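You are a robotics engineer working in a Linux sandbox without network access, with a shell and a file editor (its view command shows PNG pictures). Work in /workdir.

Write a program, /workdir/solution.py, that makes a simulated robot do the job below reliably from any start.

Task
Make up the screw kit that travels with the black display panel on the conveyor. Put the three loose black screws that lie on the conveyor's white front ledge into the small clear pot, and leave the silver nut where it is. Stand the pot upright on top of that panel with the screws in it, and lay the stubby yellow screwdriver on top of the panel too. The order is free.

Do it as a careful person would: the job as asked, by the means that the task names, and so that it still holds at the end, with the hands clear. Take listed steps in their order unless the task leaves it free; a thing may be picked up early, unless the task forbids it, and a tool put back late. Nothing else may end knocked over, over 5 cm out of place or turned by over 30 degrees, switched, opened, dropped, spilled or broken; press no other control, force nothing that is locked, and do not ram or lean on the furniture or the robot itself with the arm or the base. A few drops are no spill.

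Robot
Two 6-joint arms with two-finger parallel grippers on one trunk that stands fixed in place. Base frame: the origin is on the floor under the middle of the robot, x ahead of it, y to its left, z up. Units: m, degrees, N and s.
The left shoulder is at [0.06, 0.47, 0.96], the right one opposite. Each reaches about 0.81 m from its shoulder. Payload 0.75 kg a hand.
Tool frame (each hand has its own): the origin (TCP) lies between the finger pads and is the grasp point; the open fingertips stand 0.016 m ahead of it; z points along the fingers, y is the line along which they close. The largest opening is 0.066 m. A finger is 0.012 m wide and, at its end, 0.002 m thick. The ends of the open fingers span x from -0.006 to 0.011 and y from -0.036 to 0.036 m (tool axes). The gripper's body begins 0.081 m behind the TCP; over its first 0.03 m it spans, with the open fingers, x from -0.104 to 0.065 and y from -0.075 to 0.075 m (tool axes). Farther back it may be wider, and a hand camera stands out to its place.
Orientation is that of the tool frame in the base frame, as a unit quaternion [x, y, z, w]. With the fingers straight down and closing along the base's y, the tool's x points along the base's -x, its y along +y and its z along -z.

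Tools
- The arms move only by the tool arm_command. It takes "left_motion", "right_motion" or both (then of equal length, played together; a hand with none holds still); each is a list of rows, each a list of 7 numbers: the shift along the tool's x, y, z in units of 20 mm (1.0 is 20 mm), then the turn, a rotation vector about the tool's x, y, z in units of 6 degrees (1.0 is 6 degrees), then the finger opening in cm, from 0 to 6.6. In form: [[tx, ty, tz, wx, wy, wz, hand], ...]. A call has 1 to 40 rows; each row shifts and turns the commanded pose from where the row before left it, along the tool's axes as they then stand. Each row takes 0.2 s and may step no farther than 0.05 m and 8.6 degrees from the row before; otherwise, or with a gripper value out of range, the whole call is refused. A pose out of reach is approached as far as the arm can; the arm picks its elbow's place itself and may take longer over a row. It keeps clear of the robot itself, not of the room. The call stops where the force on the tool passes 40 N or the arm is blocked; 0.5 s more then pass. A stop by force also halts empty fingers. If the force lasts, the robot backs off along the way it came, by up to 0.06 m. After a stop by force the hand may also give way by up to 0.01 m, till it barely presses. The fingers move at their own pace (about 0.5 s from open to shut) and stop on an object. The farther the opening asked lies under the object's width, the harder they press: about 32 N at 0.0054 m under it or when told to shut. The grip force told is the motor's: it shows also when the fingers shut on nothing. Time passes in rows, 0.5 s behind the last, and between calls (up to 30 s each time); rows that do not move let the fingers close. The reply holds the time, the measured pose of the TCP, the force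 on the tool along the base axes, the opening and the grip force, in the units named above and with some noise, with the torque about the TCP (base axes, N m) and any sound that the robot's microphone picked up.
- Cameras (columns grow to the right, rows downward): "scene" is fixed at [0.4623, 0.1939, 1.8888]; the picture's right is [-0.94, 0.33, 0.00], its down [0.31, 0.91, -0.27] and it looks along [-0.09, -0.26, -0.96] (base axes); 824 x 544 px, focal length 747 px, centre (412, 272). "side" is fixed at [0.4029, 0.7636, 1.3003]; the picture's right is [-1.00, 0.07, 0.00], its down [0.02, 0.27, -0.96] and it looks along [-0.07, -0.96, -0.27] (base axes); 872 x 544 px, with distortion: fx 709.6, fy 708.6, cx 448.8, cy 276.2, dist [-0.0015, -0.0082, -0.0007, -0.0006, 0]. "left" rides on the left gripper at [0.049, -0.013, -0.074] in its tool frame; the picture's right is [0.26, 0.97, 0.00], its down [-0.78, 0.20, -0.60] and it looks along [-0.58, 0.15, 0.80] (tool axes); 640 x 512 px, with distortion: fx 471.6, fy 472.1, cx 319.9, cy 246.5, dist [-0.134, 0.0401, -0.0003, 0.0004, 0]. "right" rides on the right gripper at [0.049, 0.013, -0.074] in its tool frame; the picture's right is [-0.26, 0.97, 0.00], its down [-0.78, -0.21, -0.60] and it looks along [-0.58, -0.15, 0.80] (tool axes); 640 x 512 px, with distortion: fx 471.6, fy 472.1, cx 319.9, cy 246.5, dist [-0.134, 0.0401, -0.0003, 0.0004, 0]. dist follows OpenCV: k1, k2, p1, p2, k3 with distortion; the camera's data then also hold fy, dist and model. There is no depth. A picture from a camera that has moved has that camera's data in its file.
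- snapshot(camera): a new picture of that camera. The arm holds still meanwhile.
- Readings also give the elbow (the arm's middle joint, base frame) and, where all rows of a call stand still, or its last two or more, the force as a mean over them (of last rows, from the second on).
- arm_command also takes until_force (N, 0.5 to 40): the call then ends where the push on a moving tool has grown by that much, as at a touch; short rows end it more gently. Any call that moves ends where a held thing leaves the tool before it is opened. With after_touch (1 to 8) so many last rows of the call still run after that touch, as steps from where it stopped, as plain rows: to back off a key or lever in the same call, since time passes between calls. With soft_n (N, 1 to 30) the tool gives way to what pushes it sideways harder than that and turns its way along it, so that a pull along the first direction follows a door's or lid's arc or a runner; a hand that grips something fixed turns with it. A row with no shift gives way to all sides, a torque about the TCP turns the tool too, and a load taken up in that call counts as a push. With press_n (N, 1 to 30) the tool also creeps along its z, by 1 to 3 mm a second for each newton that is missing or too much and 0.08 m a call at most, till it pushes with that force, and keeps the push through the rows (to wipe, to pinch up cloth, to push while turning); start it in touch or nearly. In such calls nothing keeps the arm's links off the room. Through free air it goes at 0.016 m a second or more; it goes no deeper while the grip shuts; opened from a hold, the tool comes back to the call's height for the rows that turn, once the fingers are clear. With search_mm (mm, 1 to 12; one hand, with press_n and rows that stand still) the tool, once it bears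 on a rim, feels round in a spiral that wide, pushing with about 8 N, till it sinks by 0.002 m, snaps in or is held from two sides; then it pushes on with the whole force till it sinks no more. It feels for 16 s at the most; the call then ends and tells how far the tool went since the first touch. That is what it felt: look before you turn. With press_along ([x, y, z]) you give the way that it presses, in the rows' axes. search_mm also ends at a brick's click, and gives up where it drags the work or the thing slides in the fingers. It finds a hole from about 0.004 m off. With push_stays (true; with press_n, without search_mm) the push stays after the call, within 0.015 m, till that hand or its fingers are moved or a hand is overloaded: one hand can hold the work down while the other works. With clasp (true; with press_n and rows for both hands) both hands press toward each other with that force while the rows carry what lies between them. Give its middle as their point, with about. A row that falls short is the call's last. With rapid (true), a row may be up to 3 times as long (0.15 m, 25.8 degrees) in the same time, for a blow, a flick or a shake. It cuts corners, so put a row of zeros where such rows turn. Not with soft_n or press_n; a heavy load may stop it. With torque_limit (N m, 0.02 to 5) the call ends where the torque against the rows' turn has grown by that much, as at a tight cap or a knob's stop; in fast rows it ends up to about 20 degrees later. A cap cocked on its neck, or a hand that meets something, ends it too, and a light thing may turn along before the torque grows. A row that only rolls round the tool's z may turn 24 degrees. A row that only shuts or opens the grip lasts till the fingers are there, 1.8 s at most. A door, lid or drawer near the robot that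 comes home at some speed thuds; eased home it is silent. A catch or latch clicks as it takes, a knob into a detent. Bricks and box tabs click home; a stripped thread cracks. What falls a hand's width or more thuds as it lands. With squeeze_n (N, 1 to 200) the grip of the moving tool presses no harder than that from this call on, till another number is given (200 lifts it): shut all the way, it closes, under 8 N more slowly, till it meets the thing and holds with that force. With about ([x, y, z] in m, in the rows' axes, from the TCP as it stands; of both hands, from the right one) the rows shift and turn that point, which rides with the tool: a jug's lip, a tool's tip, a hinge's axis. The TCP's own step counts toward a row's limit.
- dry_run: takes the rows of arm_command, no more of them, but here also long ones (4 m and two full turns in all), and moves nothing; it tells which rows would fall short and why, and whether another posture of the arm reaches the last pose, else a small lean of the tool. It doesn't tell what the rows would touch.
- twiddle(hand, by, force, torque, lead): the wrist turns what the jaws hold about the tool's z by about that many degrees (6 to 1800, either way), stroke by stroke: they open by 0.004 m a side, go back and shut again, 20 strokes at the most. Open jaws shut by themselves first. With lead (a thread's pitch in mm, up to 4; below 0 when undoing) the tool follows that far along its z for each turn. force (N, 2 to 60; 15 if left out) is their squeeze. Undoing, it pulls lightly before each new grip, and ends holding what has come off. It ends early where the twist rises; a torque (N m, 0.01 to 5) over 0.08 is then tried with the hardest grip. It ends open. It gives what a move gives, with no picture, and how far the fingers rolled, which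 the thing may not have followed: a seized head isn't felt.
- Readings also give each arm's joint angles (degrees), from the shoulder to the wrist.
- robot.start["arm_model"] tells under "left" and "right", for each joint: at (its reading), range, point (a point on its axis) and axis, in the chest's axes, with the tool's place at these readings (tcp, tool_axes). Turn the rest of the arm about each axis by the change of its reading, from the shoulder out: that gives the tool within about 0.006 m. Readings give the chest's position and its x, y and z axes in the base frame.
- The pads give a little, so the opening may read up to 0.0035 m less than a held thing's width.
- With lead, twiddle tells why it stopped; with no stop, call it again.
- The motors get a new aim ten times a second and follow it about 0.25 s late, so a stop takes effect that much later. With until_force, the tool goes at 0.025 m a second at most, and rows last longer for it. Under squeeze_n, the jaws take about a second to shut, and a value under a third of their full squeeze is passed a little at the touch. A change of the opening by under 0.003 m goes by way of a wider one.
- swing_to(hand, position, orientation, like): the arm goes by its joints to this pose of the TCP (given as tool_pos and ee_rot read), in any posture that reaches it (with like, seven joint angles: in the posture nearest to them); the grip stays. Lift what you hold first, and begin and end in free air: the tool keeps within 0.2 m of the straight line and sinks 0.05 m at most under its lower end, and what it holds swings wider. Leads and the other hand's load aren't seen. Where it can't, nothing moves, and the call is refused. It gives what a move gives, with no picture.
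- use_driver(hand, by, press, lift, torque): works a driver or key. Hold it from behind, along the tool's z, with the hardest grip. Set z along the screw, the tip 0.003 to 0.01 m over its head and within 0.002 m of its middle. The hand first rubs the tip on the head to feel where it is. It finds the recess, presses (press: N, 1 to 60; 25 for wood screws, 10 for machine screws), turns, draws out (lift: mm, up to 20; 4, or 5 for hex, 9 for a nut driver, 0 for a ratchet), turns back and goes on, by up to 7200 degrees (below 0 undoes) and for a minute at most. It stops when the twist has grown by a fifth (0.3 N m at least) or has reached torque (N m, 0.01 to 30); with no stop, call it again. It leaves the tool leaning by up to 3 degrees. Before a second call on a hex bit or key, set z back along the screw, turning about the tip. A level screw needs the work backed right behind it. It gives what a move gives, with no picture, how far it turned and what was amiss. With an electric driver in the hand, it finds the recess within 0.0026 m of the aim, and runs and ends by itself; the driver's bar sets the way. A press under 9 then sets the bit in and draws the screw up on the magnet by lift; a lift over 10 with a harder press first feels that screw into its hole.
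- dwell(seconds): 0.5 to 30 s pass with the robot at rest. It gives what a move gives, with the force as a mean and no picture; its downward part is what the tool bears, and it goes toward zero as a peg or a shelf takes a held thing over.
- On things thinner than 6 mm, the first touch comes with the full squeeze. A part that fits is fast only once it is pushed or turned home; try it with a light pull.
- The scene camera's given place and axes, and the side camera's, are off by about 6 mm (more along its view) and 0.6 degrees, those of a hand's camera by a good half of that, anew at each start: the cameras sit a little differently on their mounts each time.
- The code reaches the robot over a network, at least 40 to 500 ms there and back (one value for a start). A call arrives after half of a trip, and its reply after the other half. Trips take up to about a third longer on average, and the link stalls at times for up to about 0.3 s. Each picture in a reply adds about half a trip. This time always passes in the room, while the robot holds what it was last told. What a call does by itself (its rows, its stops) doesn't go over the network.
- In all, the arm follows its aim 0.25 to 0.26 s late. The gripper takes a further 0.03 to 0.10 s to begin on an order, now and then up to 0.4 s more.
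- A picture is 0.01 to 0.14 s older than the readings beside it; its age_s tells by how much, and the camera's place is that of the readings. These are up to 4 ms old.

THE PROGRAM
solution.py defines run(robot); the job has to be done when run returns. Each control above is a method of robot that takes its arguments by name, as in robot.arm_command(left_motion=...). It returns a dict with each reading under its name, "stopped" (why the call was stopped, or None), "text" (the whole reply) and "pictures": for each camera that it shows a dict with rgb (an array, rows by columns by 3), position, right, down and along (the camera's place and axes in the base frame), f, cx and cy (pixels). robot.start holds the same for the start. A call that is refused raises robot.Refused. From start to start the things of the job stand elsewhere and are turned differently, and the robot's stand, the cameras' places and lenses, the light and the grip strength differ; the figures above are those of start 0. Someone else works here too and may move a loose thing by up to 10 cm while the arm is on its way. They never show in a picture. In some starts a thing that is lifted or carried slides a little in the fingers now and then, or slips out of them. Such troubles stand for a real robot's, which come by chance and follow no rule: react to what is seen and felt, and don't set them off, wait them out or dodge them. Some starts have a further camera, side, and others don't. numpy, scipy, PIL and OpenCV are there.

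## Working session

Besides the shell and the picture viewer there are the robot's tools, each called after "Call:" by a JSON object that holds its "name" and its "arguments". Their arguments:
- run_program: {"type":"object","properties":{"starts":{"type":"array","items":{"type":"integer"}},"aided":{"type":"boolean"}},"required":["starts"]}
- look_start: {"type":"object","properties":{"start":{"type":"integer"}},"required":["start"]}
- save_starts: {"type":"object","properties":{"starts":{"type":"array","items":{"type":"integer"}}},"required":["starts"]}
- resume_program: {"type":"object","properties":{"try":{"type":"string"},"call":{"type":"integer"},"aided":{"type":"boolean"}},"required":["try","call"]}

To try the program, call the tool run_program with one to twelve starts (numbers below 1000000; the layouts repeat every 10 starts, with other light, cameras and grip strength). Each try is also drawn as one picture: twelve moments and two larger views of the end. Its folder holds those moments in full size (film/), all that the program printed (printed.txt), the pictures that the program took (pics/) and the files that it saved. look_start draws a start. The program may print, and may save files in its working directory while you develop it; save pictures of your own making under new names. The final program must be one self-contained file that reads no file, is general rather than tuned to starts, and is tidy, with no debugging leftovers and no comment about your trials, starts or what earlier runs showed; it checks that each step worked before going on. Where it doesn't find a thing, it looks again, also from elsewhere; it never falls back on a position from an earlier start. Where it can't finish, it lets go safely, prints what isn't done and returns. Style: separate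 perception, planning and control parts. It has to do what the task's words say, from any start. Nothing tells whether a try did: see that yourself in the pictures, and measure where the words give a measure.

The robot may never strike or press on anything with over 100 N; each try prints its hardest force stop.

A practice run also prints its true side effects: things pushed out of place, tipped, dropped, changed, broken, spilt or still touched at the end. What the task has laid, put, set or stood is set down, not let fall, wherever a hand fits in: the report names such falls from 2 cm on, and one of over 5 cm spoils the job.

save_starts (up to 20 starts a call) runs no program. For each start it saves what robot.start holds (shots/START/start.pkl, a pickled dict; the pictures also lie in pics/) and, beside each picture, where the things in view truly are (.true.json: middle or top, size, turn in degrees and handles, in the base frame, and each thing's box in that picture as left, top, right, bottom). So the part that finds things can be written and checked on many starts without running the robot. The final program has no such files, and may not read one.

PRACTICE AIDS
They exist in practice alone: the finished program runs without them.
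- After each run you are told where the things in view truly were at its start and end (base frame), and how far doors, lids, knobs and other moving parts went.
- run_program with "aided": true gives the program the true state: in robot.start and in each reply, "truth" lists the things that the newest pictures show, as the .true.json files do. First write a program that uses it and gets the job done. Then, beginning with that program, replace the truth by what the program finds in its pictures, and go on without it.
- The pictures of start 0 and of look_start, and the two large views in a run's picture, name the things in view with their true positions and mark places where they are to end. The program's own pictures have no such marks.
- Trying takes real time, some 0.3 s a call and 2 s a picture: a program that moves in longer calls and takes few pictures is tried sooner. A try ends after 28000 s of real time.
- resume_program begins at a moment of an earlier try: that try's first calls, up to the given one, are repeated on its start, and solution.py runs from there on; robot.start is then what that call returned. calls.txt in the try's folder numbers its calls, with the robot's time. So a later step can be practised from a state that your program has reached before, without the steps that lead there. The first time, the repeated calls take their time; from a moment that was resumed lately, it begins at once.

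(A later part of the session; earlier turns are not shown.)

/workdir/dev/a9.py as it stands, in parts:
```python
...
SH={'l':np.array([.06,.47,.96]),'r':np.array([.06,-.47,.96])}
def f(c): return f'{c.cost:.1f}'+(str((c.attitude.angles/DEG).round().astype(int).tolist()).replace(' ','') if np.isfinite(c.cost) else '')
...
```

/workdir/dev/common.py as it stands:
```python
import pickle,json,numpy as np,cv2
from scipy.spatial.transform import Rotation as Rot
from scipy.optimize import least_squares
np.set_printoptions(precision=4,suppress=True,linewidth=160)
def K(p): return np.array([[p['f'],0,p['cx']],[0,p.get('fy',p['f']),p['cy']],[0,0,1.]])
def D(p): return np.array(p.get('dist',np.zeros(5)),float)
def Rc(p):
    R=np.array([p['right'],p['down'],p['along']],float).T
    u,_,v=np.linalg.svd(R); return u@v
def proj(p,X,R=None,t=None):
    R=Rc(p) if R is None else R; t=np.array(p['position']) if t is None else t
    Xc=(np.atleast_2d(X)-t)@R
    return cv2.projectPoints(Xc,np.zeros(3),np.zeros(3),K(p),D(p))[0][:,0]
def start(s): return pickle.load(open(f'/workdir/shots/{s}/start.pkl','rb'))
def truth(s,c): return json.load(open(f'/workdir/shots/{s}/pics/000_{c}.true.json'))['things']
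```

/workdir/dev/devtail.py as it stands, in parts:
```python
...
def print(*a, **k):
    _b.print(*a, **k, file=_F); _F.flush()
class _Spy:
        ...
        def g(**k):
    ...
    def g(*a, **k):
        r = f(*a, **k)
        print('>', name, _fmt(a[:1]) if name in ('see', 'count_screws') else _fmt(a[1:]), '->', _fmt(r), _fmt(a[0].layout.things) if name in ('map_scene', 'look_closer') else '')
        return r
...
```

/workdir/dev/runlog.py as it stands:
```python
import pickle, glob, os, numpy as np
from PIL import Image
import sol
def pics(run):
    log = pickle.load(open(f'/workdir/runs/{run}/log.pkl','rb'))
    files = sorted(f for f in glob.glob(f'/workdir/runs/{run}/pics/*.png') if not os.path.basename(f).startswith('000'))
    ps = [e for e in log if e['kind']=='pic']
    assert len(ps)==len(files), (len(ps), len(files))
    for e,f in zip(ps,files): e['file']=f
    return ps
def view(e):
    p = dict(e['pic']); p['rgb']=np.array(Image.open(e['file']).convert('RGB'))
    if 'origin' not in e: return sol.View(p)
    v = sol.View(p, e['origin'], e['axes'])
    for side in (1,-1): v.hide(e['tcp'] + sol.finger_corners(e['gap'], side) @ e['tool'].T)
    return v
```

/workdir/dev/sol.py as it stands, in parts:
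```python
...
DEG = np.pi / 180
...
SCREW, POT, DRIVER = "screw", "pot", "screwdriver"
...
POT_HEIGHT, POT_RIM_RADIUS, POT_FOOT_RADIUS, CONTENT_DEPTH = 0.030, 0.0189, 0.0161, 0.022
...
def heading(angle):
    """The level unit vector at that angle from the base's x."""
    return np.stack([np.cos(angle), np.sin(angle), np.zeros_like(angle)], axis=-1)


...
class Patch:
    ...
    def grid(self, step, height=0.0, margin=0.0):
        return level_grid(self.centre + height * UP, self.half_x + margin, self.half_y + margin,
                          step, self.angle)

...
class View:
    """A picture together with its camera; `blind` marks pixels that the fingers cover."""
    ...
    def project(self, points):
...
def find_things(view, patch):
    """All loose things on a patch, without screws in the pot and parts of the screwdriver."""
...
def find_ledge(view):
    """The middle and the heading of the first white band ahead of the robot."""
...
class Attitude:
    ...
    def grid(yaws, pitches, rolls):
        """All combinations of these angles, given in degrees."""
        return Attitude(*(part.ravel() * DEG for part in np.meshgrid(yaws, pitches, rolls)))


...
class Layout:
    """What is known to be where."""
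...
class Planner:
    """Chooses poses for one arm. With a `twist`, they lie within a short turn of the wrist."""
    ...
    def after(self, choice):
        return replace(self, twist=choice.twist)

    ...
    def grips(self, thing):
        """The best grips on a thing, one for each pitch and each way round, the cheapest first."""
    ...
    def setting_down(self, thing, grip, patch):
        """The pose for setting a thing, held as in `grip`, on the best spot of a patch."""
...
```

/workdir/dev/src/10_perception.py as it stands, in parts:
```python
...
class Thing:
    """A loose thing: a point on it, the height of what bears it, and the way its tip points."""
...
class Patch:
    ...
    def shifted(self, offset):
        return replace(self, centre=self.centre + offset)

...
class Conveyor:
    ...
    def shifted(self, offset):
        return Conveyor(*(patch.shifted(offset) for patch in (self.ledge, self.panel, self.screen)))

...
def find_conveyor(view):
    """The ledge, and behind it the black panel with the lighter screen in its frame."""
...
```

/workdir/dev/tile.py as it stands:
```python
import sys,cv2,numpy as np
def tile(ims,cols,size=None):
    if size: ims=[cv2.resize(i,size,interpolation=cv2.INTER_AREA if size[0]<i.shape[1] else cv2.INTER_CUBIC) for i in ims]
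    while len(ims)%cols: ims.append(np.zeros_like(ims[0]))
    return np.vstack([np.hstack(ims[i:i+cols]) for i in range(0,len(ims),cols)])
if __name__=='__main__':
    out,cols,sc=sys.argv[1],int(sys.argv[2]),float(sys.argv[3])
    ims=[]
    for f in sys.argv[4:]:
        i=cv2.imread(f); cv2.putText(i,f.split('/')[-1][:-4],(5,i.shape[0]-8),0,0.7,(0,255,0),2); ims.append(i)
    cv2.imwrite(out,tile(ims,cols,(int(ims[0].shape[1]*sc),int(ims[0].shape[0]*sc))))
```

```bash
cd /workdir; grep -E "^> map_scene" runs/013_start101/trace.txt | cut -c1-330; echo; grep -n -E "^> (map_scene|choose|take|look_closer)|Setback" runs/013_start110/trace.txt | cut -c1-270 | sed -n 18,48p
```

```text
> map_scene () -> None (screwdriver[0.5521 0.0025 1.0375]@-147/f1.0210, pot[ 0.3265 -0.0401  0.9319]@0/f0.9000, screw[0.3092 0.0879 0.9035]@169/f0.9000, screw[ 0.3289 -0.1235  0.9035]@12/f0.9000, screw[0.3282 0.0133 0.9035]@-14/f0.9000)
> map_scene () -> None (screwdriver[0.5522 0.0025 1.0375]@-147/f1.0210, pot[ 0.3253 -0.0417  0.9322]@0/f0.9000, screw[0.3092 0.0879 0.9035]@169/f0.9000, screw[0.3282 0.0133 0.9035]@-14/f0.9000)
> map_scene () -> None (screwdriver[0.5521 0.0025 1.0375]@-148/f1.0210, pot[ 0.3214 -0.0417  0.9322]@0/f0.9000, screw[0.3282 0.0133 0.9035]@-14/f0.9000)
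> map_scene () -> None (screwdriver[0.5521 0.0025 1.0375]@-148/f1.0210, pot[ 0.3242 -0.0437  0.9331]@0/f0.9000)
> map_scene () -> None (screwdriver[0.5534 0.0004 1.0375]@-145/f1.0210, pot[0.4949 0.1714 1.0413]@0/f1.0210)

247:> take (screw[ 0.3792 -0.1805  0.9035]@16/f0.9000, None) -> (right, screw[ 0.3743 -0.1788  0.9019]@9/f0.8984, [0.41 att[10. 12.  0.] [ 0.3732 -0.1776  0.9147]], [0.05 att[15.  4.  0.] [ 0.3598 -0.0956  0.9326]]) 
266:> choose_hand (.) -> (right, ([0.00 att[ 0. 27.  0.] [ 0.3474 -0.0952  0.9831]])) 
273:> map_scene () -> None (screwdriver[0.5671 0.1284 1.0375]@151/f1.0210, pot[ 0.371  -0.0925  0.9387]@0/f0.9000, screw[ 0.3532 -0.0985  0.9035]@60/f0.9000)
274:> choose_hand (.) -> (None, None) 
275:> take (screw[ 0.3532 -0.0985  0.9035]@60/f0.9000, None) -> None 
276:> choose_hand (.) -> (right, ([0.12 att[321.  12.   0.] [ 0.3686 -0.0906  0.9329]], [0.48 att[381.  12.   0.] [ 0.3392 -0.0011  0.9329]])) 
279:> look_closer (right, pot[ 0.371  -0.0925  0.9387]@0/f0.9000, att[321.  12.   0.]) -> pot[ 0.3594 -0.093   0.925 ]@0/f0.9000 (pot[ 0.3594 -0.093   0.925 ]@0/f0.9000, screwdriver[0.5555 0.1279 1.0375]@151/f1.0210, screw[ 0.3416 -0.099   0.9035]@60/f0.9000)
287:> take (pot[ 0.371  -0.0925  0.9387]@0/f0.9000, patch[0.342 0.    0.9  ]) -> (right, pot[ 0.3584 -0.0937  0.926 ]@0/f0.9000, [0.15 att[332.  12.   0.] [ 0.3567 -0.0913  0.9197]], [0.32 att[362.  12.   0.] [ 0.3274 -0.0006  0.9197]]) 
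305:> map_scene () -> None (screwdriver[0.5671 0.1284 1.0375]@152/f1.0210, pot[ 0.3416 -0.0007  0.935 ]@0/f0.9000)
306:> choose_hand (.) -> (left, ([1.44 att[-49.  42.   0.] [ 0.3411 -0.      0.9242]], [1.51 att[-19.  42.   0.] [0.5292 0.0623 1.0452]])) 
310:> look_closer (left, pot[ 0.3416 -0.0007  0.935 ]@0/f0.9000, att[-49.  42.   0.]) -> pot[0.3398 0.0227 0.918 ]@0/f0.9000 (pot[0.3398 0.0227 0.918 ]@0/f0.9000, screwdriver[0.5654 0.1518 1.0375]@152/f1.0210)
311:> take (pot[ 0.3416 -0.0007  0.935 ]@0/f0.9000, patch[0.57  0.062 1.021]) -> None 
312:> choose_hand (.) -> (left, ([0.47 att[-29.  24.   0.] [0.339  0.0008 0.9276]], [0.46 att[-29.  24.   0.] [ 0.3394 -0.0585  0.9276]])) 
315:> look_closer (left, pot[ 0.3416 -0.0007  0.935 ]@0/f0.9000, att[-29.  24.   0.]) -> pot[0.3278 0.0197 0.9232]@0/f0.9000 (pot[0.3278 0.0197 0.9232]@0/f0.9000, screwdriver[0.5516 0.1722 1.0375]@152/f1.0210)
326:> take (pot[ 0.3416 -0.0007  0.935 ]@0/f0.9000, patch[0.342 0.    0.9  ]) -> (left, pot[0.3252 0.0158 0.924 ]@0/f0.9000, [0.04 att[-19.   6.   0.] [0.3233 0.0161 0.9194]], [0.20 att[-19.   6.   0.] [0.3238 0.0247 0.9194]]) 
346:> map_scene () -> None (screwdriver[0.5671 0.1285 1.0375]@152/f1.0210, pot[0.3476 0.0039 0.9386]@0/f0.9000)
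347:> choose_hand (.) -> (left, ([1.44 att[-48.  42.   0.] [0.347  0.0046 0.9279]], [1.61 att[-18.  42.   0.] [0.5292 0.0623 1.0489]])) 
351:> look_closer (left, pot[0.3476 0.0039 0.9386]@0/f0.9000, att[-48.  42.   0.]) -> pot[0.3431 0.0264 0.918 ]@0/f0.9000 (pot[0.3431 0.0264 0.918 ]@0/f0.9000, screwdriver[0.5626 0.1509 1.0375]@152/f1.0210)
352:> take (pot[0.3476 0.0039 0.9386]@0/f0.9000, patch[0.57  0.062 1.021]) -> None 
353:> choose_hand (.) -> (left, ([0.47 att[262.  24.   0.] [0.3481 0.0069 0.9312]], [0.38 att[277.  24.   0.] [ 0.3417 -0.057   0.9312]])) 
360:> look_closer (left, pot[0.3476 0.0039 0.9386]@0/f0.9000, att[262.  24.   0.]) -> pot[0.3305 0.0163 0.9353]@0/f0.9000 (pot[0.3305 0.0163 0.9353]@0/f0.9000, screwdriver[0.5455 0.1633 1.0375]@152/f1.0210)
371:> take (pot[0.3476 0.0039 0.9386]@0/f0.9000, patch[0.342 0.    0.9  ]) -> (left, pot[0.3313 0.018  0.9326]@0/f0.9000, [0.14 att[261.  12.   0.] [0.3319 0.0213 0.9234]], [0.20 att[261.  12.   0.] [0.3209 0.0378 0.9234]]) 
390:> map_scene () -> None (screwdriver[0.5671 0.1285 1.0375]@152/f1.0210, pot[0.3226 0.0186 0.9219]@0/f0.9000)
391:> choose_hand (.) -> (None, None) 
392:> take (pot[0.3226 0.0186 0.9219]@0/f0.9000, patch[0.57  0.062 1.021]) -> None 
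393:> choose_hand (.) -> (left, ([0.03 att[240.   6.   0.] [0.324  0.021  0.9166]], [0.21 att[240.   6.   0.] [0.3434 0.0224 0.9166]])) 
396:> look_closer (left, pot[0.3226 0.0186 0.9219]@0/f0.9000, att[240.   6.   0.]) -> pot[0.3157 0.0338 0.938 ]@0/f0.9000 (pot[0.3157 0.0338 0.938 ]@0/f0.9000, screwdriver[0.5603 0.1438 1.0375]@152/f1.0210)
409:> take (pot[0.3226 0.0186 0.9219]@0/f0.9000, patch[0.342 0.    0.9  ]) -> (left, pot[0.3171 0.0358 0.9348]@0/f0.9000, [0.05 att[240.   6.   0.] [0.3149 0.0358 0.9298]], [0.21 att[240.   6.   0.] [0.3365 0.0376 0.9298]]) 
427:> map_scene () -> None (screwdriver[0.5672 0.1281 1.0375]@151/f1.0210, pot[0.3475 0.0257 0.9329]@0/f0.9000)
428:> choose_hand (.) -> (left, ([1.44 att[-47.  42.   0.] [0.3469 0.0263 0.9221]], [1.71 att[-17.  42.   0.] [0.5292 0.0623 1.0431]])) 
432:> look_closer (left, pot[0.3475 0.0257 0.9329]@0/f0.9000, att[-47.  42.   0.]) -> pot[0.346  0.0495 0.918 ]@0/f0.9000 (pot[0.346  0.0495 0.918 ]@0/f0.9000, screwdriver[0.5656 0.152  1.0375]@151/f1.0210)
```

```bash
cd /workdir/dev; cat show.py; ls ../runs/013_start101/pics | head -5; python3 show.py 1 1.2 013_start101:0
```

```text
import sys, subprocess
from runlog import pics
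# usage: show.py cols scale run:k,k,k run:k ...
files=[]
for a in sys.argv[3:]:
    run,ks=a.split(':'); ps=pics(run)
    for k in ks.split(','):
        if '-' in k[1:]:
            a,b=k.split('-'); files+= [p['file'] for p in ps[int(a):int(b)+1]]
        else: files.append(ps[int(k)]['file'])
subprocess.run(['python3','tile.py','../pics/t.png',sys.argv[1],sys.argv[2]]+files)
000_left.json
000_left.png
000_right.json
000_right.png
000_scene.json
```

View /workdir/pics/t.png

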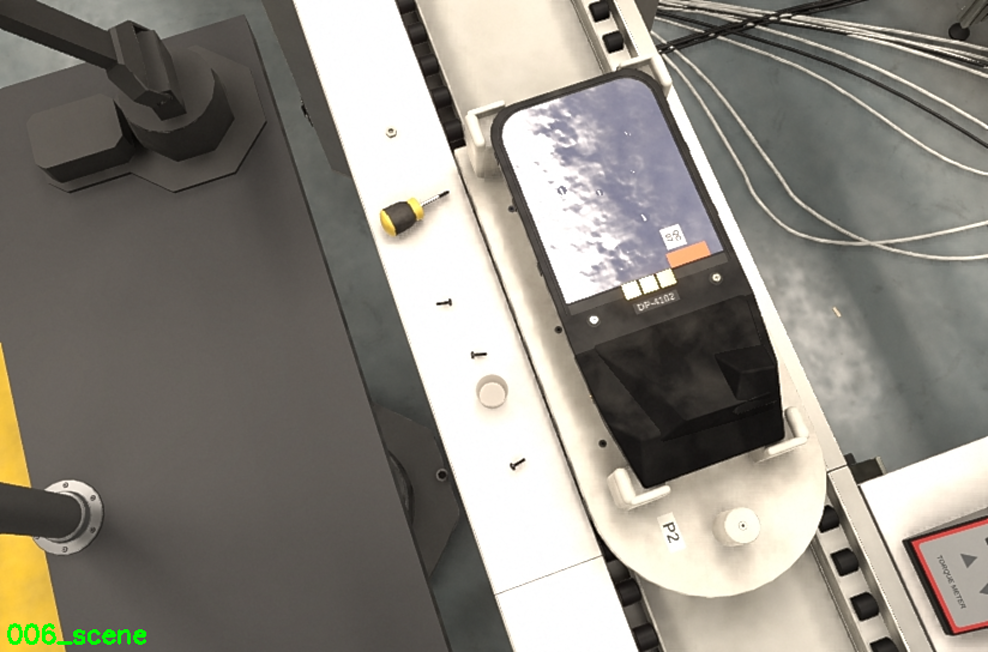

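```bash
cd /workdir/dev; grep -n -E "^#  pic|^> (see|look_closer)" ../runs/013_start110/trace.txt | sed -n '1,12p' | cut -c1-160; sed -n 305,345p ../runs/013_start110/trace.txt | grep -v "^~    " | cut -c1-170; cat > d5.py <<'E'
from a9 import *
import runlog
np.set_printoptions(precision=3,suppress=True,linewidth=200)
ps=runlog.pics('013_start110')
c=find_conveyor(runlog.view(ps[0])); print(c)
for z in (0.918,0.93):
  for sh in (1,0):
    pot=Thing(POT,np.array([0.3398,0.0227,z]),0.9)
    L=Layout(c.shifted(sh*np.array([-0.0018,0.0234,0])),[pot,Thing(DRIVER,np.array([0.5654,0.1518,1.0375]),1.021,152*DEG)])
    for h in SH:
      p=Planner(SH[h],L)
      print(z,sh,h,[(f(g),f(p.after(g).setting_down(pot,g,L.conveyor.screen))) for g in p.grips(pot) if np.isfinite(g.cost) and g.attitude.pitch>0.5])
E
python3 d5.py
```

```text
3:#  pic 0 scene
6:#  pic 1 left
8:#  pic 2 left
10:#  pic 3 left
16:#  pic 4 left
17:> look_closer (left, screwdriver[0.3796 0.1725 0.9165]@-134/f0.9000, att[41. 36.  0.]) -> screwdriver[0.3707 0.194  0.9165]@-147/f0.9000 (screwdriver[0.3707 
22:#  pic 5 left
23:> see (left) -> screwdriver[0.3756 0.1977 0.9165]@-148/f0.9000 
25:#  pic 6 left
26:> see (left) -> screwdriver[0.3764 0.1974 0.9165]@-147/f0.9000 
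47:#  pic 7 left
48:> see (left) -> screwdriver[0.5596 0.1486 1.0375]@165/f1.0210 
> map_scene () -> None (screwdriver[0.5671 0.1284 1.0375]@152/f1.0210, pot[ 0.3416 -0.0007  0.935 ]@0/f0.9000)
> choose_hand (.) -> (left, ([1.44 att[-49.  42.   0.] [ 0.3411 -0.      0.9242]], [1.51 att[-19.  42.   0.] [0.5292 0.0623 1.0452]])) 
~  l t=355.0 to [0.3265 0.0168 0.9852] by [  72.7 -450.3 -116.9] err [6.  1.6 6.8] F [-8.4 11.9 -1.6] gap 0.0659
~  l t=356.2 to [0.3265 0.0168 0.9852] by [-6.  -1.6 -6.8] err [ 0.9  2.5 -1. ] F [ 1.8 -0.8  7.6] gap 0.0659
#  pic 57 left
> look_closer (left, pot[ 0.3416 -0.0007  0.935 ]@0/f0.9000, att[-49.  42.   0.]) -> pot[0.3398 0.0227 0.918 ]@0/f0.9000 (pot[0.3398 0.0227 0.918 ]@0/f0.9000, screwdriver
> take (pot[ 0.3416 -0.0007  0.935 ]@0/f0.9000, patch[0.57  0.062 1.021]) -> None 
> choose_hand (.) -> (left, ([0.47 att[-29.  24.   0.] [0.339  0.0008 0.9276]], [0.46 att[-29.  24.   0.] [ 0.3394 -0.0585  0.9276]])) 
~  l t=362.6 to [0.336  0.0025 0.9886] by [ 10.1 -16.3   5.2] err [-2.  -1.4 -1.6] F [-8.7 18.  -5. ] gap 0.0659
#  pic 58 left
> look_closer (left, pot[ 0.3416 -0.0007  0.935 ]@0/f0.9000, att[-29.  24.   0.]) -> pot[0.3278 0.0197 0.9232]@0/f0.9000 (pot[0.3278 0.0197 0.9232]@0/f0.9000, screwdriver
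~  l t=365.6 to [0.3252 0.0206 0.9539] by [ -7.5  20.4 -33.1] err [ 1.1 -0.6  0.3] F [-10.6  18.3  -4.6] gap 0.054
#  pic 59 left
> see (left) -> pot[0.3263 0.015  0.9275]@0/f0.9000 
~  l t=367.6 to [0.3237 0.016  0.9582] by [-1.  -3.2  3.8] err [ 1.5  1.1 -0.5] F [-10.4  21.4  -6.1] gap 0.054
~  l t=368.8 to [0.3237 0.016  0.9582] by [-1.5 -1.1  0.5] err [ 0.2 -0.4 -0.6] F [-8.7 16.1 -3.2] gap 0.054
#  pic 60 left
> see (left) -> pot[0.3252 0.0158 0.924 ]@0/f0.9000 
~  l t=371.6 to [0.3225 0.0168 0.9187] by [  0.2   2.  -39.2] err [ 0.6 -0.9  1.6] F [ 0.8 -3.1  5.7] gap 0.054
> grip (pot[0.3278 0.0197 0.9232]@0/f0.9000, att[-19.   6.   0.]) -> pot[0.3252 0.0158 0.924 ]@0/f0.9000 
> take (pot[ 0.3416 -0.0007  0.935 ]@0/f0.9000, patch[0.342 0.    0.9  ]) -> (left, pot[0.3252 0.0158 0.924 ]@0/f0.9000, [0.04 att[-19.   6.   0.] [0.3233 0.0161 0.9194]]
~  l t=374.6 to [0.3233 0.0161 0.9674] by [ 0.  0. 48.] err [  0.4   0.1 -11.8] F [-2.5  3.7 -8.3] gap 0.0335
~  l t=375.9 to [0.3233 0.0161 0.9674] by [-0.4 -0.1 11.8] err [-2.1 -0.1 -4.9] F [ 1.4  0.5 -8.5] gap 0.0335
~  l t=377.1 to [0.3233 0.0161 0.9674] by [2.1 0.1 4.9] err [-0.7  0.3 -3.9] F [ 11.1 -20.2   0.5] gap 0.0335
~  l t=378.4 to [0.3238 0.0247 0.9674] by [1.2 8.3 3.9] err [ 0.  -0.3  0.1] F [ 12.1 -23.6   2. ] gap 0.0335
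~  l t=380.2 to [0.3238 0.0247 0.9334] by [ -0.    0.3 -34.1] err [ 1.5 -0.4  3.2] F [ 0.7 -2.7  6.6] gap 0.0335
~  l t=381.8 to [0.3253 0.0243 0.9234] by [  0.    0.  -13.2] err [-0.3  0.5 -1. ] F [ 0.9 -3.6  6.2] gap 0.0335
~  l t=390.6 to [0.3223 0.0258 0.996 ] by [-4.1  1.3 79.8] err [ 1.4 -0.5  1.6] F [-0.7 -0.3 -9.5] gap 0.0536
#  pic 61 left
> see (left) -> pot[0.3257 0.0184 0.9287]@0/f0.9000 
~  l t=393.2 to [0.3092 0.0471 1.1   ] by [-13.4  22.8 102.2] err [-0.9 -0.5 -5.3] F [ -9.3  19.4 -13.3] gap 0.0536
~  l t=397.3 to [0.2601 0.4698 1.1   ] by [-48.2 423.2   5.3] err [-8.4 -0.8  5.1] F [10.4 -1.4  6.9] gap 0.0655
#  pic 62 scene
Conveyor(ledge=Patch(centre=array([0.342, 0.   , 0.9  ]), half_x=0.065, half_y=0.5, angle=np.float64(-0.008726646259971648)), panel=Patch(centre=array([ 0.57 , -0.038,  1.021]), half_x=0.103, half_y=0.226, angle=np.float64(-0.008726646259971648)), screen=Patch(centre=array([0.571, 0.06 , 1.021]), half_x=0.091, half_y=0.116, angle=np.float64(-0.008726646259971648)))
0.918 1 l [('0.7[-38,30,0]', 'inf'), ('0.7[252,30,0]', 'inf'), ('1.1[-38,36,0]', 'inf'), ('1.1[262,36,0]', 'inf'), ('3.6[-48,42,0]', 'inf'), ('3.6[262,42,0]', 'inf')]
0.918 1 r [('0.7[80,30,0]', 'inf'), ('0.7[360,30,0]', 'inf'), ('1.1[80,36,0]', 'inf'), ('1.1[360,36,0]', 'inf'), ('3.6[70,42,0]', 'inf'), ('3.6[360,42,0]', 'inf')]
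0.918 0 l [('0.7[-38,30,0]', 'inf'), ('0.7[252,30,0]', 'inf'), ('1.1[-38,36,0]', 'inf'), ('1.1[262,36,0]', 'inf'), ('3.6[-48,42,0]', 'inf'), ('3.6[262,42,0]', 'inf')]
0.918 0 r [('0.7[80,30,0]', 'inf'), ('0.7[360,30,0]', 'inf'), ('1.1[80,36,0]', 'inf'), ('1.1[360,36,0]', 'inf'), ('3.6[70,42,0]', 'inf'), ('3.6[360,42,0]', 'inf')]
0.93 1 l [('0.7[-38,30,0]', '3.3[-23,30,0]'), ('0.7[252,30,0]', '3.4[297,30,0]'), ('1.1[-38,36,0]', '2.7[-23,36,0]'), ('1.1[262,36,0]', '2.8[292,36,0]'), ('1.4[-48,42,0]', '1.8[-18,42,0]'), ('1.4[262,42,0]', '2.1[307,42,0]')]
0.93 1 r [('0.7[80,30,0]', 'inf'), ('0.7[370,30,0]', 'inf'), ('1.1[80,36,0]', 'inf'), ('1.1[360,36,0]', 'inf'), ('1.4[70,42,0]', 'inf'), ('1.4[360,42,0]', '4.4[390,42,0]')]
0.93 0 l [('0.7[-38,30,0]', '3.4[-23,30,0]'), ('0.7[252,30,0]', '3.5[297,30,0]'), ('1.1[-38,36,0]', '2.7[-23,36,0]'), ('1.1[262,36,0]', '2.9[292,36,0]'), ('1.4[-48,42,0]', '1.9[-18,42,0]'), ('1.4[262,42,0]', '2.3[307,42,0]')]
0.93 0 r [('0.7[80,30,0]', 'inf'), ('0.7[370,30,0]', 'inf'), ('1.1[80,36,0]', 'inf'), ('1.1[360,36,0]', 'inf'), ('1.4[70,42,0]', '3.9[415,42,0]'), ('1.4[360,42,0]', '3.8[390,42,0]')]
```

```bash
cd /workdir/dev; sed -n 268,273p ../runs/013_start110/trace.txt | grep "pic"; python3 show.py 2 1 013_start110:57,58,59,60; cp ../pics/t.png ../pics/t2.png;  python3 show.py 1 1.4 013_start110:50
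```

```text
#  pic 51 right
#  pic 52 scene
```

View /workdir/pics/t2.png

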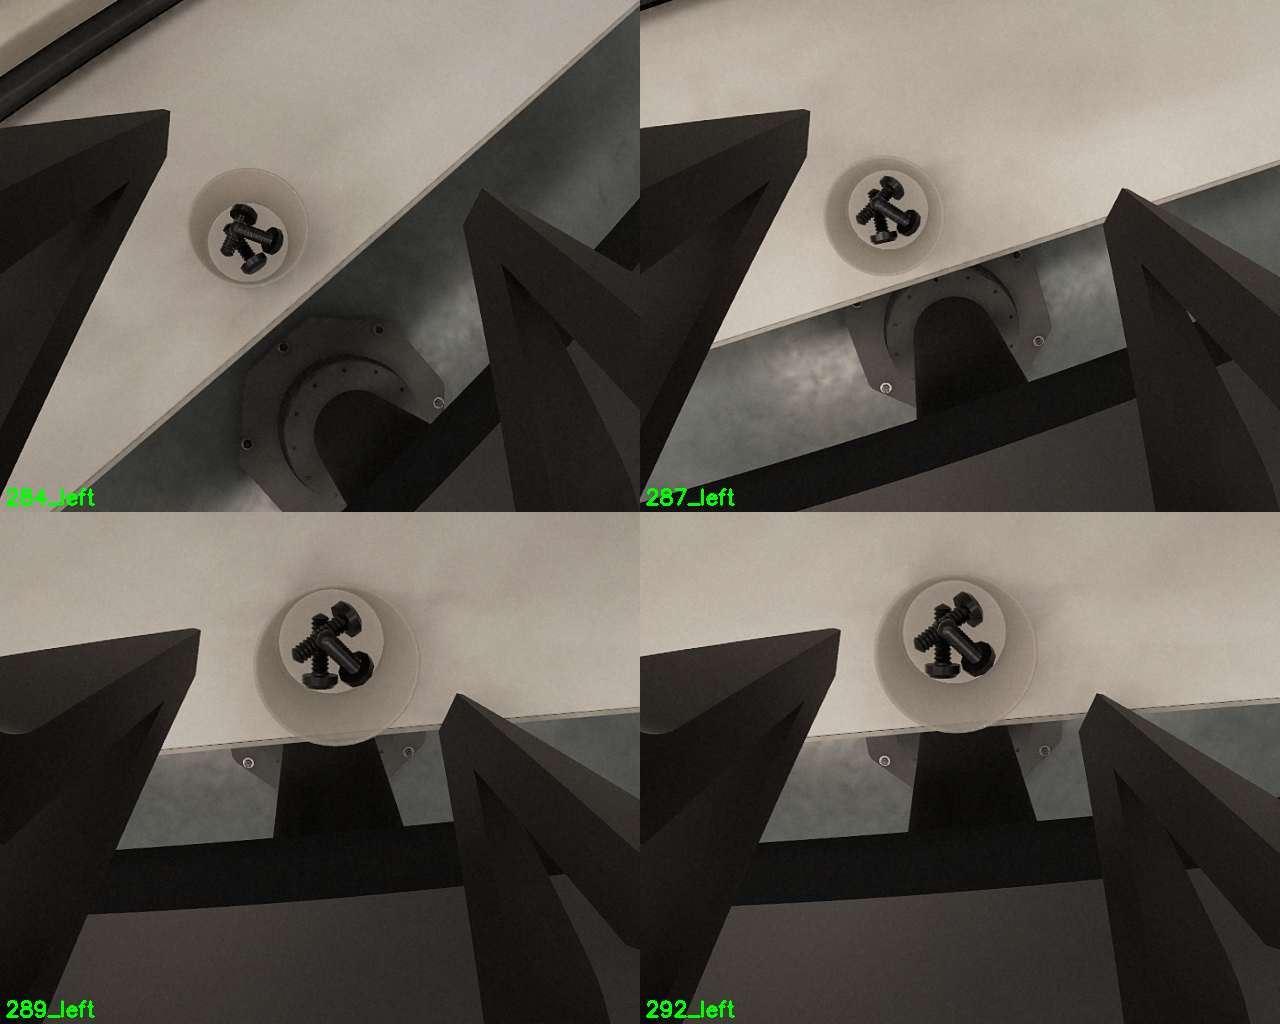

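```bash
cd /workdir/dev; cat > d6.py <<'E'
import sys,runlog,cv2,numpy as np
from sol import *
from PIL import Image
run,k=sys.argv[1].split(':')
v=runlog.view(runlog.pics(run)[int(k)])
c=find_conveyor(v); S=2
im=cv2.resize(v.rgb.astype(np.uint8),None,fx=S,fy=S,interpolation=cv2.INTER_CUBIC)
def poly(P,col): cv2.polylines(im,[((v.project(P)+.5)*S-.5).round().astype(np.int32)],True,col,1)
for p in (c.ledge,c.panel,c.screen):
    g=p.grid(0.001); poly(g[[0,0,-1,-1],[0,-1,-1,0]],(255,0,0))
T=find_things(v,c.ledge); print(T)
for t in T:
    if t.kind==POT: poly(t.point+POT_RIM_RADIUS*heading(np.linspace(0,6.28,30)),(0,255,0))
Image.fromarray(im[:,300:1400]).save('../pics/t.png')
E
python3 d6.py 013_start110:52
```

```text
[Thing(kind='pot', point=array([ 0.37096765, -0.09253157,  0.93874312]), floor=np.float64(0.9000000000000009), angle=0.0), Thing(kind='screw', point=array([ 0.35321949, -0.09848105,  0.9035    ]), floor=np.float64(0.9000000000000009), angle=np.float64(1.0548874830836297))]
```

View /workdir/pics/t.png

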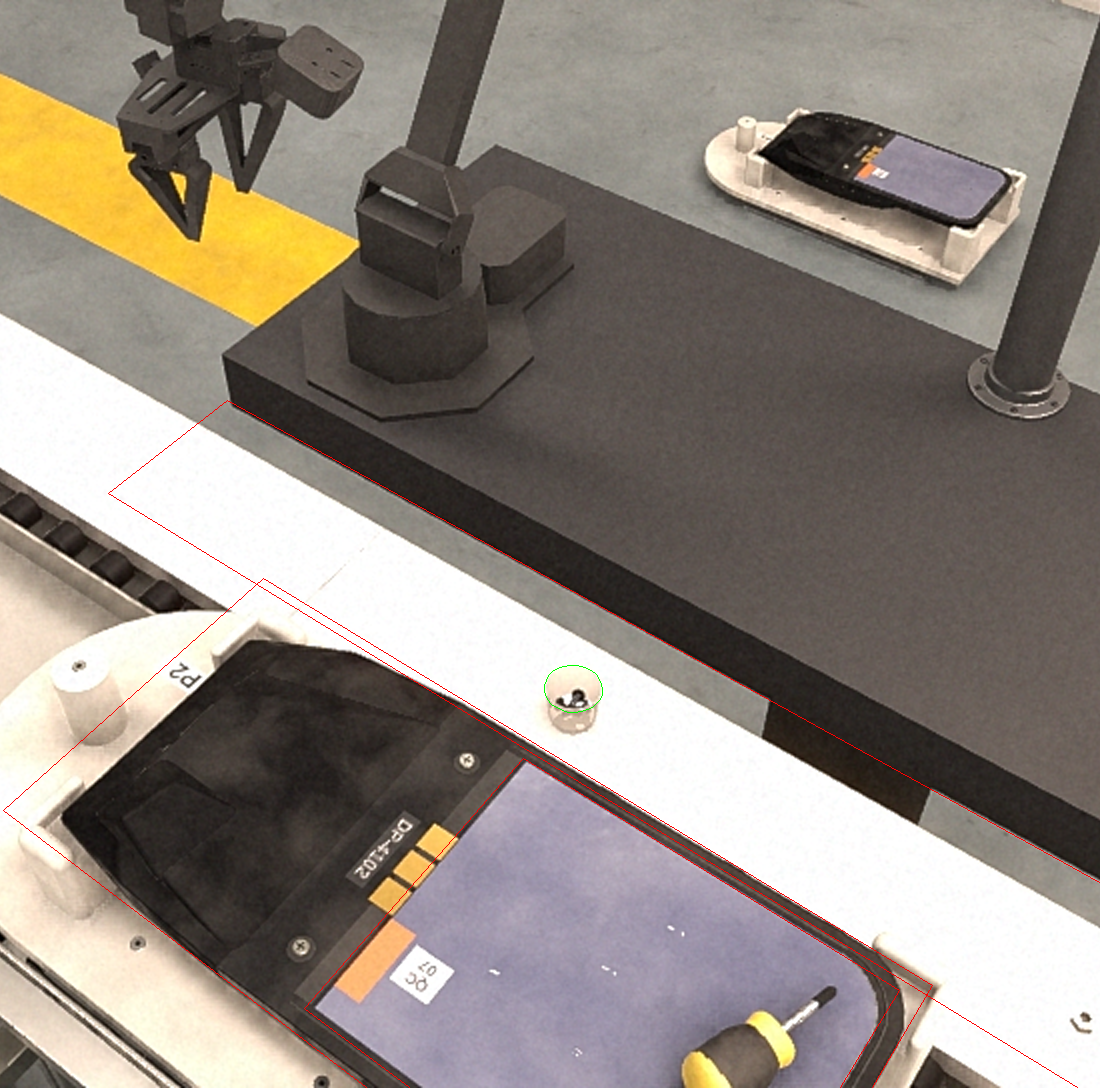

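Call:
{"name": "save_starts", "arguments": {"starts": [200,201,202,203,204,205,206,207,208,209,210,211,212,213,214,215,216,217,218,219]}}

```text
shots/200: start.pkl, pics/000_scene.true.json, pics/000_right.true.json, pics/000_left.true.json, pics/000_side.true.json
shots/201: start.pkl, pics/000_scene.true.json, pics/000_right.true.json, pics/000_left.true.json, pics/000_side.true.json
shots/202: start.pkl, pics/000_scene.true.json, pics/000_right.true.json, pics/000_left.true.json, pics/000_side.true.json
shots/203: start.pkl, pics/000_scene.true.json, pics/000_right.true.json, pics/000_left.true.json, pics/000_side.true.json
shots/204: start.pkl, pics/000_scene.true.json, pics/000_right.true.json, pics/000_left.true.json, pics/000_side.true.json
shots/205: start.pkl, pics/000_scene.true.json, pics/000_right.true.json, pics/000_left.true.json, pics/000_side.true.json
shots/206: start.pkl, pics/000_scene.true.json, pics/000_right.true.json, pics/000_left.true.json, pics/000_side.true.json
shots/207: start.pkl, pics/000_scene.true.json, pics/000_right.true.json, pics/000_left.true.json, pics/000_side.true.json
shots/208: start.pkl, pics/000_scene.true.json, pics/000_right.true.json, pics/000_left.true.json, pics/000_side.true.json
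shots/209: start.pkl, pics/000_scene.true.json, pics/000_right.true.json, pics/000_left.true.json, pics/000_side.true.json
shots/210: start.pkl, pics/000_scene.true.json, pics/000_right.true.json, pics/000_left.true.json, pics/000_side.true.json
shots/211: start.pkl, pics/000_scene.true.json, pics/000_right.true.json, pics/000_left.true.json, pics/000_side.true.json
shots/212: start.pkl, pics/000_scene.true.json, pics/000_right.true.json, pics/000_left.true.json, pics/000_side.true.json
shots/213: start.pkl, pics/000_scene.true.json, pics/000_right.true.json, pics/000_left.true.json, pics/000_side.true.json
shots/214: start.pkl, pics/000_scene.true.json, pics/000_right.true.json, pics/000_left.true.json, pics/000_side.true.json
shots/215: start.pkl, pics/000_scene.true.json, pics/000_right.true.json, pics/000_left.true.json, pics/000_side.true.json
shots/216: start.pkl, pics/000_scene.true.json, pics/000_right.true.json, pics/000_left.true.json, pics/000_side.true.json
shots/217: start.pkl, pics/000_scene.true.json, pics/000_right.true.json, pics/000_left.true.json, pics/000_side.true.json
shots/218: start.pkl, pics/000_scene.true.json, pics/000_right.true.json, pics/000_left.true.json, pics/000_side.true.json
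shots/219: start.pkl, pics/000_scene.true.json, pics/000_right.true.json, pics/000_left.true.json, pics/000_side.true.json
```

```bash
cd /workdir/dev; cat common.py; cat > d7.py <<'E'
import re,glob,numpy as np
np.set_printoptions(precision=1,suppress=True,linewidth=200)
D=[];F=[];G=[]
for r in sorted(glob.glob('/workdir/runs/009*')+glob.glob('/workdir/runs/01[013]_*')):
    felt=None
    for l in open(r+'/trace.txt'):
        m=re.match(r'> grip \(screw\[.*/f([\d.]+)',l)
        if m: felt=float(m[1]); F.append(felt)
        if l.startswith('> map_scene'): felt=None
        m=re.match(r'> see \(\w+\) -> pot\[([^\]]*)\]',l)
        if m and felt: D.append((felt-0.9,float(m[1].split()[2])-0.93))
        m=re.match(r'> grip \(pot\[([^\]]*)\].*-> pot\[([^\]]*)\]',l)
        if m: G.append((float(m[1].split()[2])-0.93,float(m[2].split()[2])-0.93))
D=np.array(D)*1e3;F=(np.array(F)-.9)*1e3;G=np.array(G)*1e3
q=[0,2,16,50,84,98,100]
print('felt',np.percentile(F,q)); print('rim near',np.percentile(D[:,1],q)); print('diff',np.percentile(D[:,1]-D[:,0],q),np.corrcoef(D.T)[0,1], np.polyfit(D[:,1],D[:,0],1))
print('closer',np.percentile(G[:,0],q),'steer',np.percentile(G[:,1],q))
E
python3 d7.py
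```

```text
import pickle,json,numpy as np,cv2
from scipy.spatial.transform import Rotation as Rot
from scipy.optimize import least_squares
np.set_printoptions(precision=4,suppress=True,linewidth=160)
def K(p): return np.array([[p['f'],0,p['cx']],[0,p.get('fy',p['f']),p['cy']],[0,0,1.]])
def D(p): return np.array(p.get('dist',np.zeros(5)),float)
def Rc(p):
    R=np.array([p['right'],p['down'],p['along']],float).T
    u,_,v=np.linalg.svd(R); return u@v
def proj(p,X,R=None,t=None):
    R=Rc(p) if R is None else R; t=np.array(p['position']) if t is None else t
    Xc=(np.atleast_2d(X)-t)@R
    return cv2.projectPoints(Xc,np.zeros(3),np.zeros(3),K(p),D(p))[0][:,0]
def start(s): return pickle.load(open(f'/workdir/shots/{s}/start.pkl','rb'))
def truth(s,c): return json.load(open(f'/workdir/shots/{s}/pics/000_{c}.true.json'))['things']
felt [-4.1 -3.9 -1.5 -0.7  1.   2.9  3. ]
rim near [-10.   -7.6  -3.7  -1.3   1.1   4.2   6. ]
diff [-9.6 -7.5 -3.1 -0.6  0.9  3.7  5.1] 0.39694828351548705 [ 0.2 -0.1]
closer [-12.   -9.5  -6.1  -2.5   1.    7.2   8. ] steer [-10.  -10.   -5.4  -3.2   0.2   3.5   4.8]
```

Call:
{"name": "save_starts", "arguments": {"starts": [220,221,222,223,224,225,226,227,228,229,230,231,232,233,234,235,236,237,238,239]}}

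```text
shots/220: start.pkl, pics/000_scene.true.json, pics/000_right.true.json, pics/000_left.true.json, pics/000_side.true.json
shots/221: start.pkl, pics/000_scene.true.json, pics/000_right.true.json, pics/000_left.true.json, pics/000_side.true.json
shots/222: start.pkl, pics/000_scene.true.json, pics/000_right.true.json, pics/000_left.true.json, pics/000_side.true.json
shots/223: start.pkl, pics/000_scene.true.json, pics/000_right.true.json, pics/000_left.true.json, pics/000_side.true.json
shots/224: start.pkl, pics/000_scene.true.json, pics/000_right.true.json, pics/000_left.true.json, pics/000_side.true.json
shots/225: start.pkl, pics/000_scene.true.json, pics/000_right.true.json, pics/000_left.true.json, pics/000_side.true.json
shots/226: start.pkl, pics/000_scene.true.json, pics/000_right.true.json, pics/000_left.true.json, pics/000_side.true.json
shots/227: start.pkl, pics/000_scene.true.json, pics/000_right.true.json, pics/000_left.true.json, pics/000_side.true.json
shots/228: start.pkl, pics/000_scene.true.json, pics/000_right.true.json, pics/000_left.true.json, pics/000_side.true.json
shots/229: start.pkl, pics/000_scene.true.json, pics/000_right.true.json, pics/000_left.true.json, pics/000_side.true.json
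shots/230: start.pkl, pics/000_scene.true.json, pics/000_right.true.json, pics/000_left.true.json, pics/000_side.true.json
shots/231: start.pkl, pics/000_scene.true.json, pics/000_right.true.json, pics/000_left.true.json, pics/000_side.true.json
shots/232: start.pkl, pics/000_scene.true.json, pics/000_right.true.json, pics/000_left.true.json, pics/000_side.true.json
shots/233: start.pkl, pics/000_scene.true.json, pics/000_right.true.json, pics/000_left.true.json, pics/000_side.true.json
shots/234: start.pkl, pics/000_scene.true.json, pics/000_right.true.json, pics/000_left.true.json, pics/000_side.true.json
shots/235: start.pkl, pics/000_scene.true.json, pics/000_right.true.json, pics/000_left.true.json, pics/000_side.true.json
shots/236: start.pkl, pics/000_scene.true.json, pics/000_right.true.json, pics/000_left.true.json, pics/000_side.true.json
shots/237: start.pkl, pics/000_scene.true.json, pics/000_right.true.json, pics/000_left.true.json, pics/000_side.true.json
shots/238: start.pkl, pics/000_scene.true.json, pics/000_right.true.json, pics/000_left.true.json, pics/000_side.true.json
shots/239: start.pkl, pics/000_scene.true.json, pics/000_right.true.json, pics/000_left.true.json, pics/000_side.true.json
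```

Call:
{"name": "save_starts", "arguments": {"starts": [240,241,242,243,244,245,246,247,248,249,250,251,252,253,254,255,256,257,258,259]}}

```text
shots/240: start.pkl, pics/000_scene.true.json, pics/000_right.true.json, pics/000_left.true.json, pics/000_side.true.json
shots/241: start.pkl, pics/000_scene.true.json, pics/000_right.true.json, pics/000_left.true.json, pics/000_side.true.json
shots/242: start.pkl, pics/000_scene.true.json, pics/000_right.true.json, pics/000_left.true.json, pics/000_side.true.json
shots/243: start.pkl, pics/000_scene.true.json, pics/000_right.true.json, pics/000_left.true.json, pics/000_side.true.json
shots/244: start.pkl, pics/000_scene.true.json, pics/000_right.true.json, pics/000_left.true.json, pics/000_side.true.json
shots/245: start.pkl, pics/000_scene.true.json, pics/000_right.true.json, pics/000_left.true.json, pics/000_side.true.json
shots/246: start.pkl, pics/000_scene.true.json, pics/000_right.true.json, pics/000_left.true.json, pics/000_side.true.json
shots/247: start.pkl, pics/000_scene.true.json, pics/000_right.true.json, pics/000_left.true.json, pics/000_side.true.json
shots/248: start.pkl, pics/000_scene.true.json, pics/000_right.true.json, pics/000_left.true.json, pics/000_side.true.json
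shots/249: start.pkl, pics/000_scene.true.json, pics/000_right.true.json, pics/000_left.true.json, pics/000_side.true.json
shots/250: start.pkl, pics/000_scene.true.json, pics/000_right.true.json, pics/000_left.true.json, pics/000_side.true.json
shots/251: start.pkl, pics/000_scene.true.json, pics/000_right.true.json, pics/000_left.true.json, pics/000_side.true.json
shots/252: start.pkl, pics/000_scene.true.json, pics/000_right.true.json, pics/000_left.true.json, pics/000_side.true.json
shots/253: start.pkl, pics/000_scene.true.json, pics/000_right.true.json, pics/000_left.true.json, pics/000_side.true.json
shots/254: start.pkl, pics/000_scene.true.json, pics/000_right.true.json, pics/000_left.true.json, pics/000_side.true.json
shots/255: start.pkl, pics/000_scene.true.json, pics/000_right.true.json, pics/000_left.true.json, pics/000_side.true.json
shots/256: start.pkl, pics/000_scene.true.json, pics/000_right.true.json, pics/000_left.true.json, pics/000_side.true.json
shots/257: start.pkl, pics/000_scene.true.json, pics/000_right.true.json, pics/000_left.true.json, pics/000_side.true.json
shots/258: start.pkl, pics/000_scene.true.json, pics/000_right.true.json, pics/000_left.true.json, pics/000_side.true.json
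shots/259: start.pkl, pics/000_scene.true.json, pics/000_right.true.json, pics/000_left.true.json, pics/000_side.true.json
```

Call:
{"name": "save_starts", "arguments": {"starts": [260,261,262,263,264,265,266,267,268,269,270,271,272,273,274,275,276,277,278,279]}}

```text
shots/260: start.pkl, pics/000_scene.true.json, pics/000_right.true.json, pics/000_left.true.json, pics/000_side.true.json
shots/261: start.pkl, pics/000_scene.true.json, pics/000_right.true.json, pics/000_left.true.json, pics/000_side.true.json
shots/262: start.pkl, pics/000_scene.true.json, pics/000_right.true.json, pics/000_left.true.json, pics/000_side.true.json
shots/263: start.pkl, pics/000_scene.true.json, pics/000_right.true.json, pics/000_left.true.json, pics/000_side.true.json
shots/264: start.pkl, pics/000_scene.true.json, pics/000_right.true.json, pics/000_left.true.json, pics/000_side.true.json
shots/265: start.pkl, pics/000_scene.true.json, pics/000_right.true.json, pics/000_left.true.json, pics/000_side.true.json
shots/266: start.pkl, pics/000_scene.true.json, pics/000_right.true.json, pics/000_left.true.json, pics/000_side.true.json
shots/267: start.pkl, pics/000_scene.true.json, pics/000_right.true.json, pics/000_left.true.json, pics/000_side.true.json
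shots/268: start.pkl, pics/000_scene.true.json, pics/000_right.true.json, pics/000_left.true.json, pics/000_side.true.json
shots/269: start.pkl, pics/000_scene.true.json, pics/000_right.true.json, pics/000_left.true.json, pics/000_side.true.json
shots/270: start.pkl, pics/000_scene.true.json, pics/000_right.true.json, pics/000_left.true.json, pics/000_side.true.json
shots/271: start.pkl, pics/000_scene.true.json, pics/000_right.true.json, pics/000_left.true.json, pics/000_side.true.json
shots/272: start.pkl, pics/000_scene.true.json, pics/000_right.true.json, pics/000_left.true.json, pics/000_side.true.json
shots/273: start.pkl, pics/000_scene.true.json, pics/000_right.true.json, pics/000_left.true.json, pics/000_side.true.json
shots/274: start.pkl, pics/000_scene.true.json, pics/000_right.true.json, pics/000_left.true.json, pics/000_side.true.json
shots/275: start.pkl, pics/000_scene.true.json, pics/000_right.true.json, pics/000_left.true.json, pics/000_side.true.json
shots/276: start.pkl, pics/000_scene.true.json, pics/000_right.true.json, pics/000_left.true.json, pics/000_side.true.json
shots/277: start.pkl, pics/000_scene.true.json, pics/000_right.true.json, pics/000_left.true.json, pics/000_side.true.json
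shots/278: start.pkl, pics/000_scene.true.json, pics/000_right.true.json, pics/000_left.true.json, pics/000_side.true.json
shots/279: start.pkl, pics/000_scene.true.json, pics/000_right.true.json, pics/000_left.true.json, pics/000_side.true.json
```

Call:
{"name": "save_starts", "arguments": {"starts": [280,281,282,283,284,285,286,287,288,289,290,291,292,293,294,295,296,297,298,299]}}

```text
shots/280: start.pkl, pics/000_scene.true.json, pics/000_right.true.json, pics/000_left.true.json, pics/000_side.true.json
shots/281: start.pkl, pics/000_scene.true.json, pics/000_right.true.json, pics/000_left.true.json, pics/000_side.true.json
shots/282: start.pkl, pics/000_scene.true.json, pics/000_right.true.json, pics/000_left.true.json, pics/000_side.true.json
shots/283: start.pkl, pics/000_scene.true.json, pics/000_right.true.json, pics/000_left.true.json, pics/000_side.true.json
shots/284: start.pkl, pics/000_scene.true.json, pics/000_right.true.json, pics/000_left.true.json, pics/000_side.true.json
shots/285: start.pkl, pics/000_scene.true.json, pics/000_right.true.json, pics/000_left.true.json, pics/000_side.true.json
shots/286: start.pkl, pics/000_scene.true.json, pics/000_right.true.json, pics/000_left.true.json, pics/000_side.true.json
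shots/287: start.pkl, pics/000_scene.true.json, pics/000_right.true.json, pics/000_left.true.json, pics/000_side.true.json
shots/288: start.pkl, pics/000_scene.true.json, pics/000_right.true.json, pics/000_left.true.json, pics/000_side.true.json
shots/289: start.pkl, pics/000_scene.true.json, pics/000_right.true.json, pics/000_left.true.json, pics/000_side.true.json
shots/290: start.pkl, pics/000_scene.true.json, pics/000_right.true.json, pics/000_left.true.json, pics/000_side.true.json
shots/291: start.pkl, pics/000_scene.true.json, pics/000_right.true.json, pics/000_left.true.json, pics/000_side.true.json
shots/292: start.pkl, pics/000_scene.true.json, pics/000_right.true.json, pics/000_left.true.json, pics/000_side.true.json
shots/293: start.pkl, pics/000_scene.true.json, pics/000_right.true.json, pics/000_left.true.json, pics/000_side.true.json
shots/294: start.pkl, pics/000_scene.true.json, pics/000_right.true.json, pics/000_left.true.json, pics/000_side.true.json
shots/295: start.pkl, pics/000_scene.true.json, pics/000_right.true.json, pics/000_left.true.json, pics/000_side.true.json
shots/296: start.pkl, pics/000_scene.true.json, pics/000_right.true.json, pics/000_left.true.json, pics/000_side.true.json
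shots/297: start.pkl, pics/000_scene.true.json, pics/000_right.true.json, pics/000_left.true.json, pics/000_side.true.json
shots/298: start.pkl, pics/000_scene.true.json, pics/000_right.true.json, pics/000_left.true.json, pics/000_side.true.json
shots/299: start.pkl, pics/000_scene.true.json, pics/000_right.true.json, pics/000_left.true.json, pics/000_side.true.json
```

```bash
cd /workdir/dev; cat > e1.py <<'E'
# conveyor fit on all saved starts and on the first and last scene pictures of the runs
from common import *
import sol,glob,os,sys,runlog
from sol import *
PAN={0:(.562,-.031),1:(.512,.019),2:(.512,.069),3:(.512,.019),4:(.512,.019),5:(.562,.069),6:(.562,-.031),7:(.512,.019),8:(.512,.069),9:(.512,-.031)}
def views():
    for s in sorted(int(os.path.basename(d)) for d in glob.glob('/workdir/shots/*')):
        yield str(s),s,View(start(s)['pictures']['scene'])
    for r in sorted(glob.glob('/workdir/runs/009*')+glob.glob('/workdir/runs/01[013-9]_*')):
        r=os.path.basename(r)
        if not os.path.exists(f'/workdir/runs/{r}/log.pkl'): continue
        ps=[(k,p) for k,p in enumerate(runlog.pics(r)) if p['cam']=='scene']
        for k,p in (ps[0],ps[-1]): yield f'{r}:{k}',int(r.split('start')[1]),runlog.view(p)
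if __name__=='__main__':
  E=[]
  for n,s,v in views():
    c=find_conveyor(v)
    if c is None: print(n,'NONE',v.origin,find_ledge(v)); continue
    x,y=PAN[s%10]
    e=np.array([c.ledge.centre[0]-(x-.197),c.panel.centre[0]-x,c.panel.centre[1]-y,c.screen.centre[1]-y-.098,c.ledge.angle/DEG/1e3,c.panel.centre[0]-c.ledge.centre[0]-.197])*1e3; E.append(e)
    if (abs(e)>[25,25,28,28,2.1,9]).any(): print(n,e.round(1),v.origin.round(2))
  print(len(E)); print(np.percentile(E,[0,2,16,50,84,98,100],axis=0).round(1))
E
time python3 e1.py
```

```text
013_start110:0 [-23.    7.7  -6.7  -6.7  -0.5  30.7] [0.86 0.22 1.72]
013_start110:103 [-23.   8.  -5.  -5.   0.  31.] [0.86 0.22 1.72]
192
[[-23.  -16.  -25.  -25.   -1.   -5.5]
 [-17.4 -14.2 -19.  -19.   -1.   -5. ]
 [ -7.   -6.1 -10.1 -10.1  -0.5  -1.6]
 [ -1.    0.   -2.6  -2.6   0.    0.8]
 [  7.    6.1   6.1   6.1   0.5   3. ]
 [ 19.   16.1  21.4  21.4   0.6   5. ]
 [ 21.   20.   27.   27.    1.   31. ]]
real	1m12.004s
user	1m9.871s
sys	0m1.124s
```

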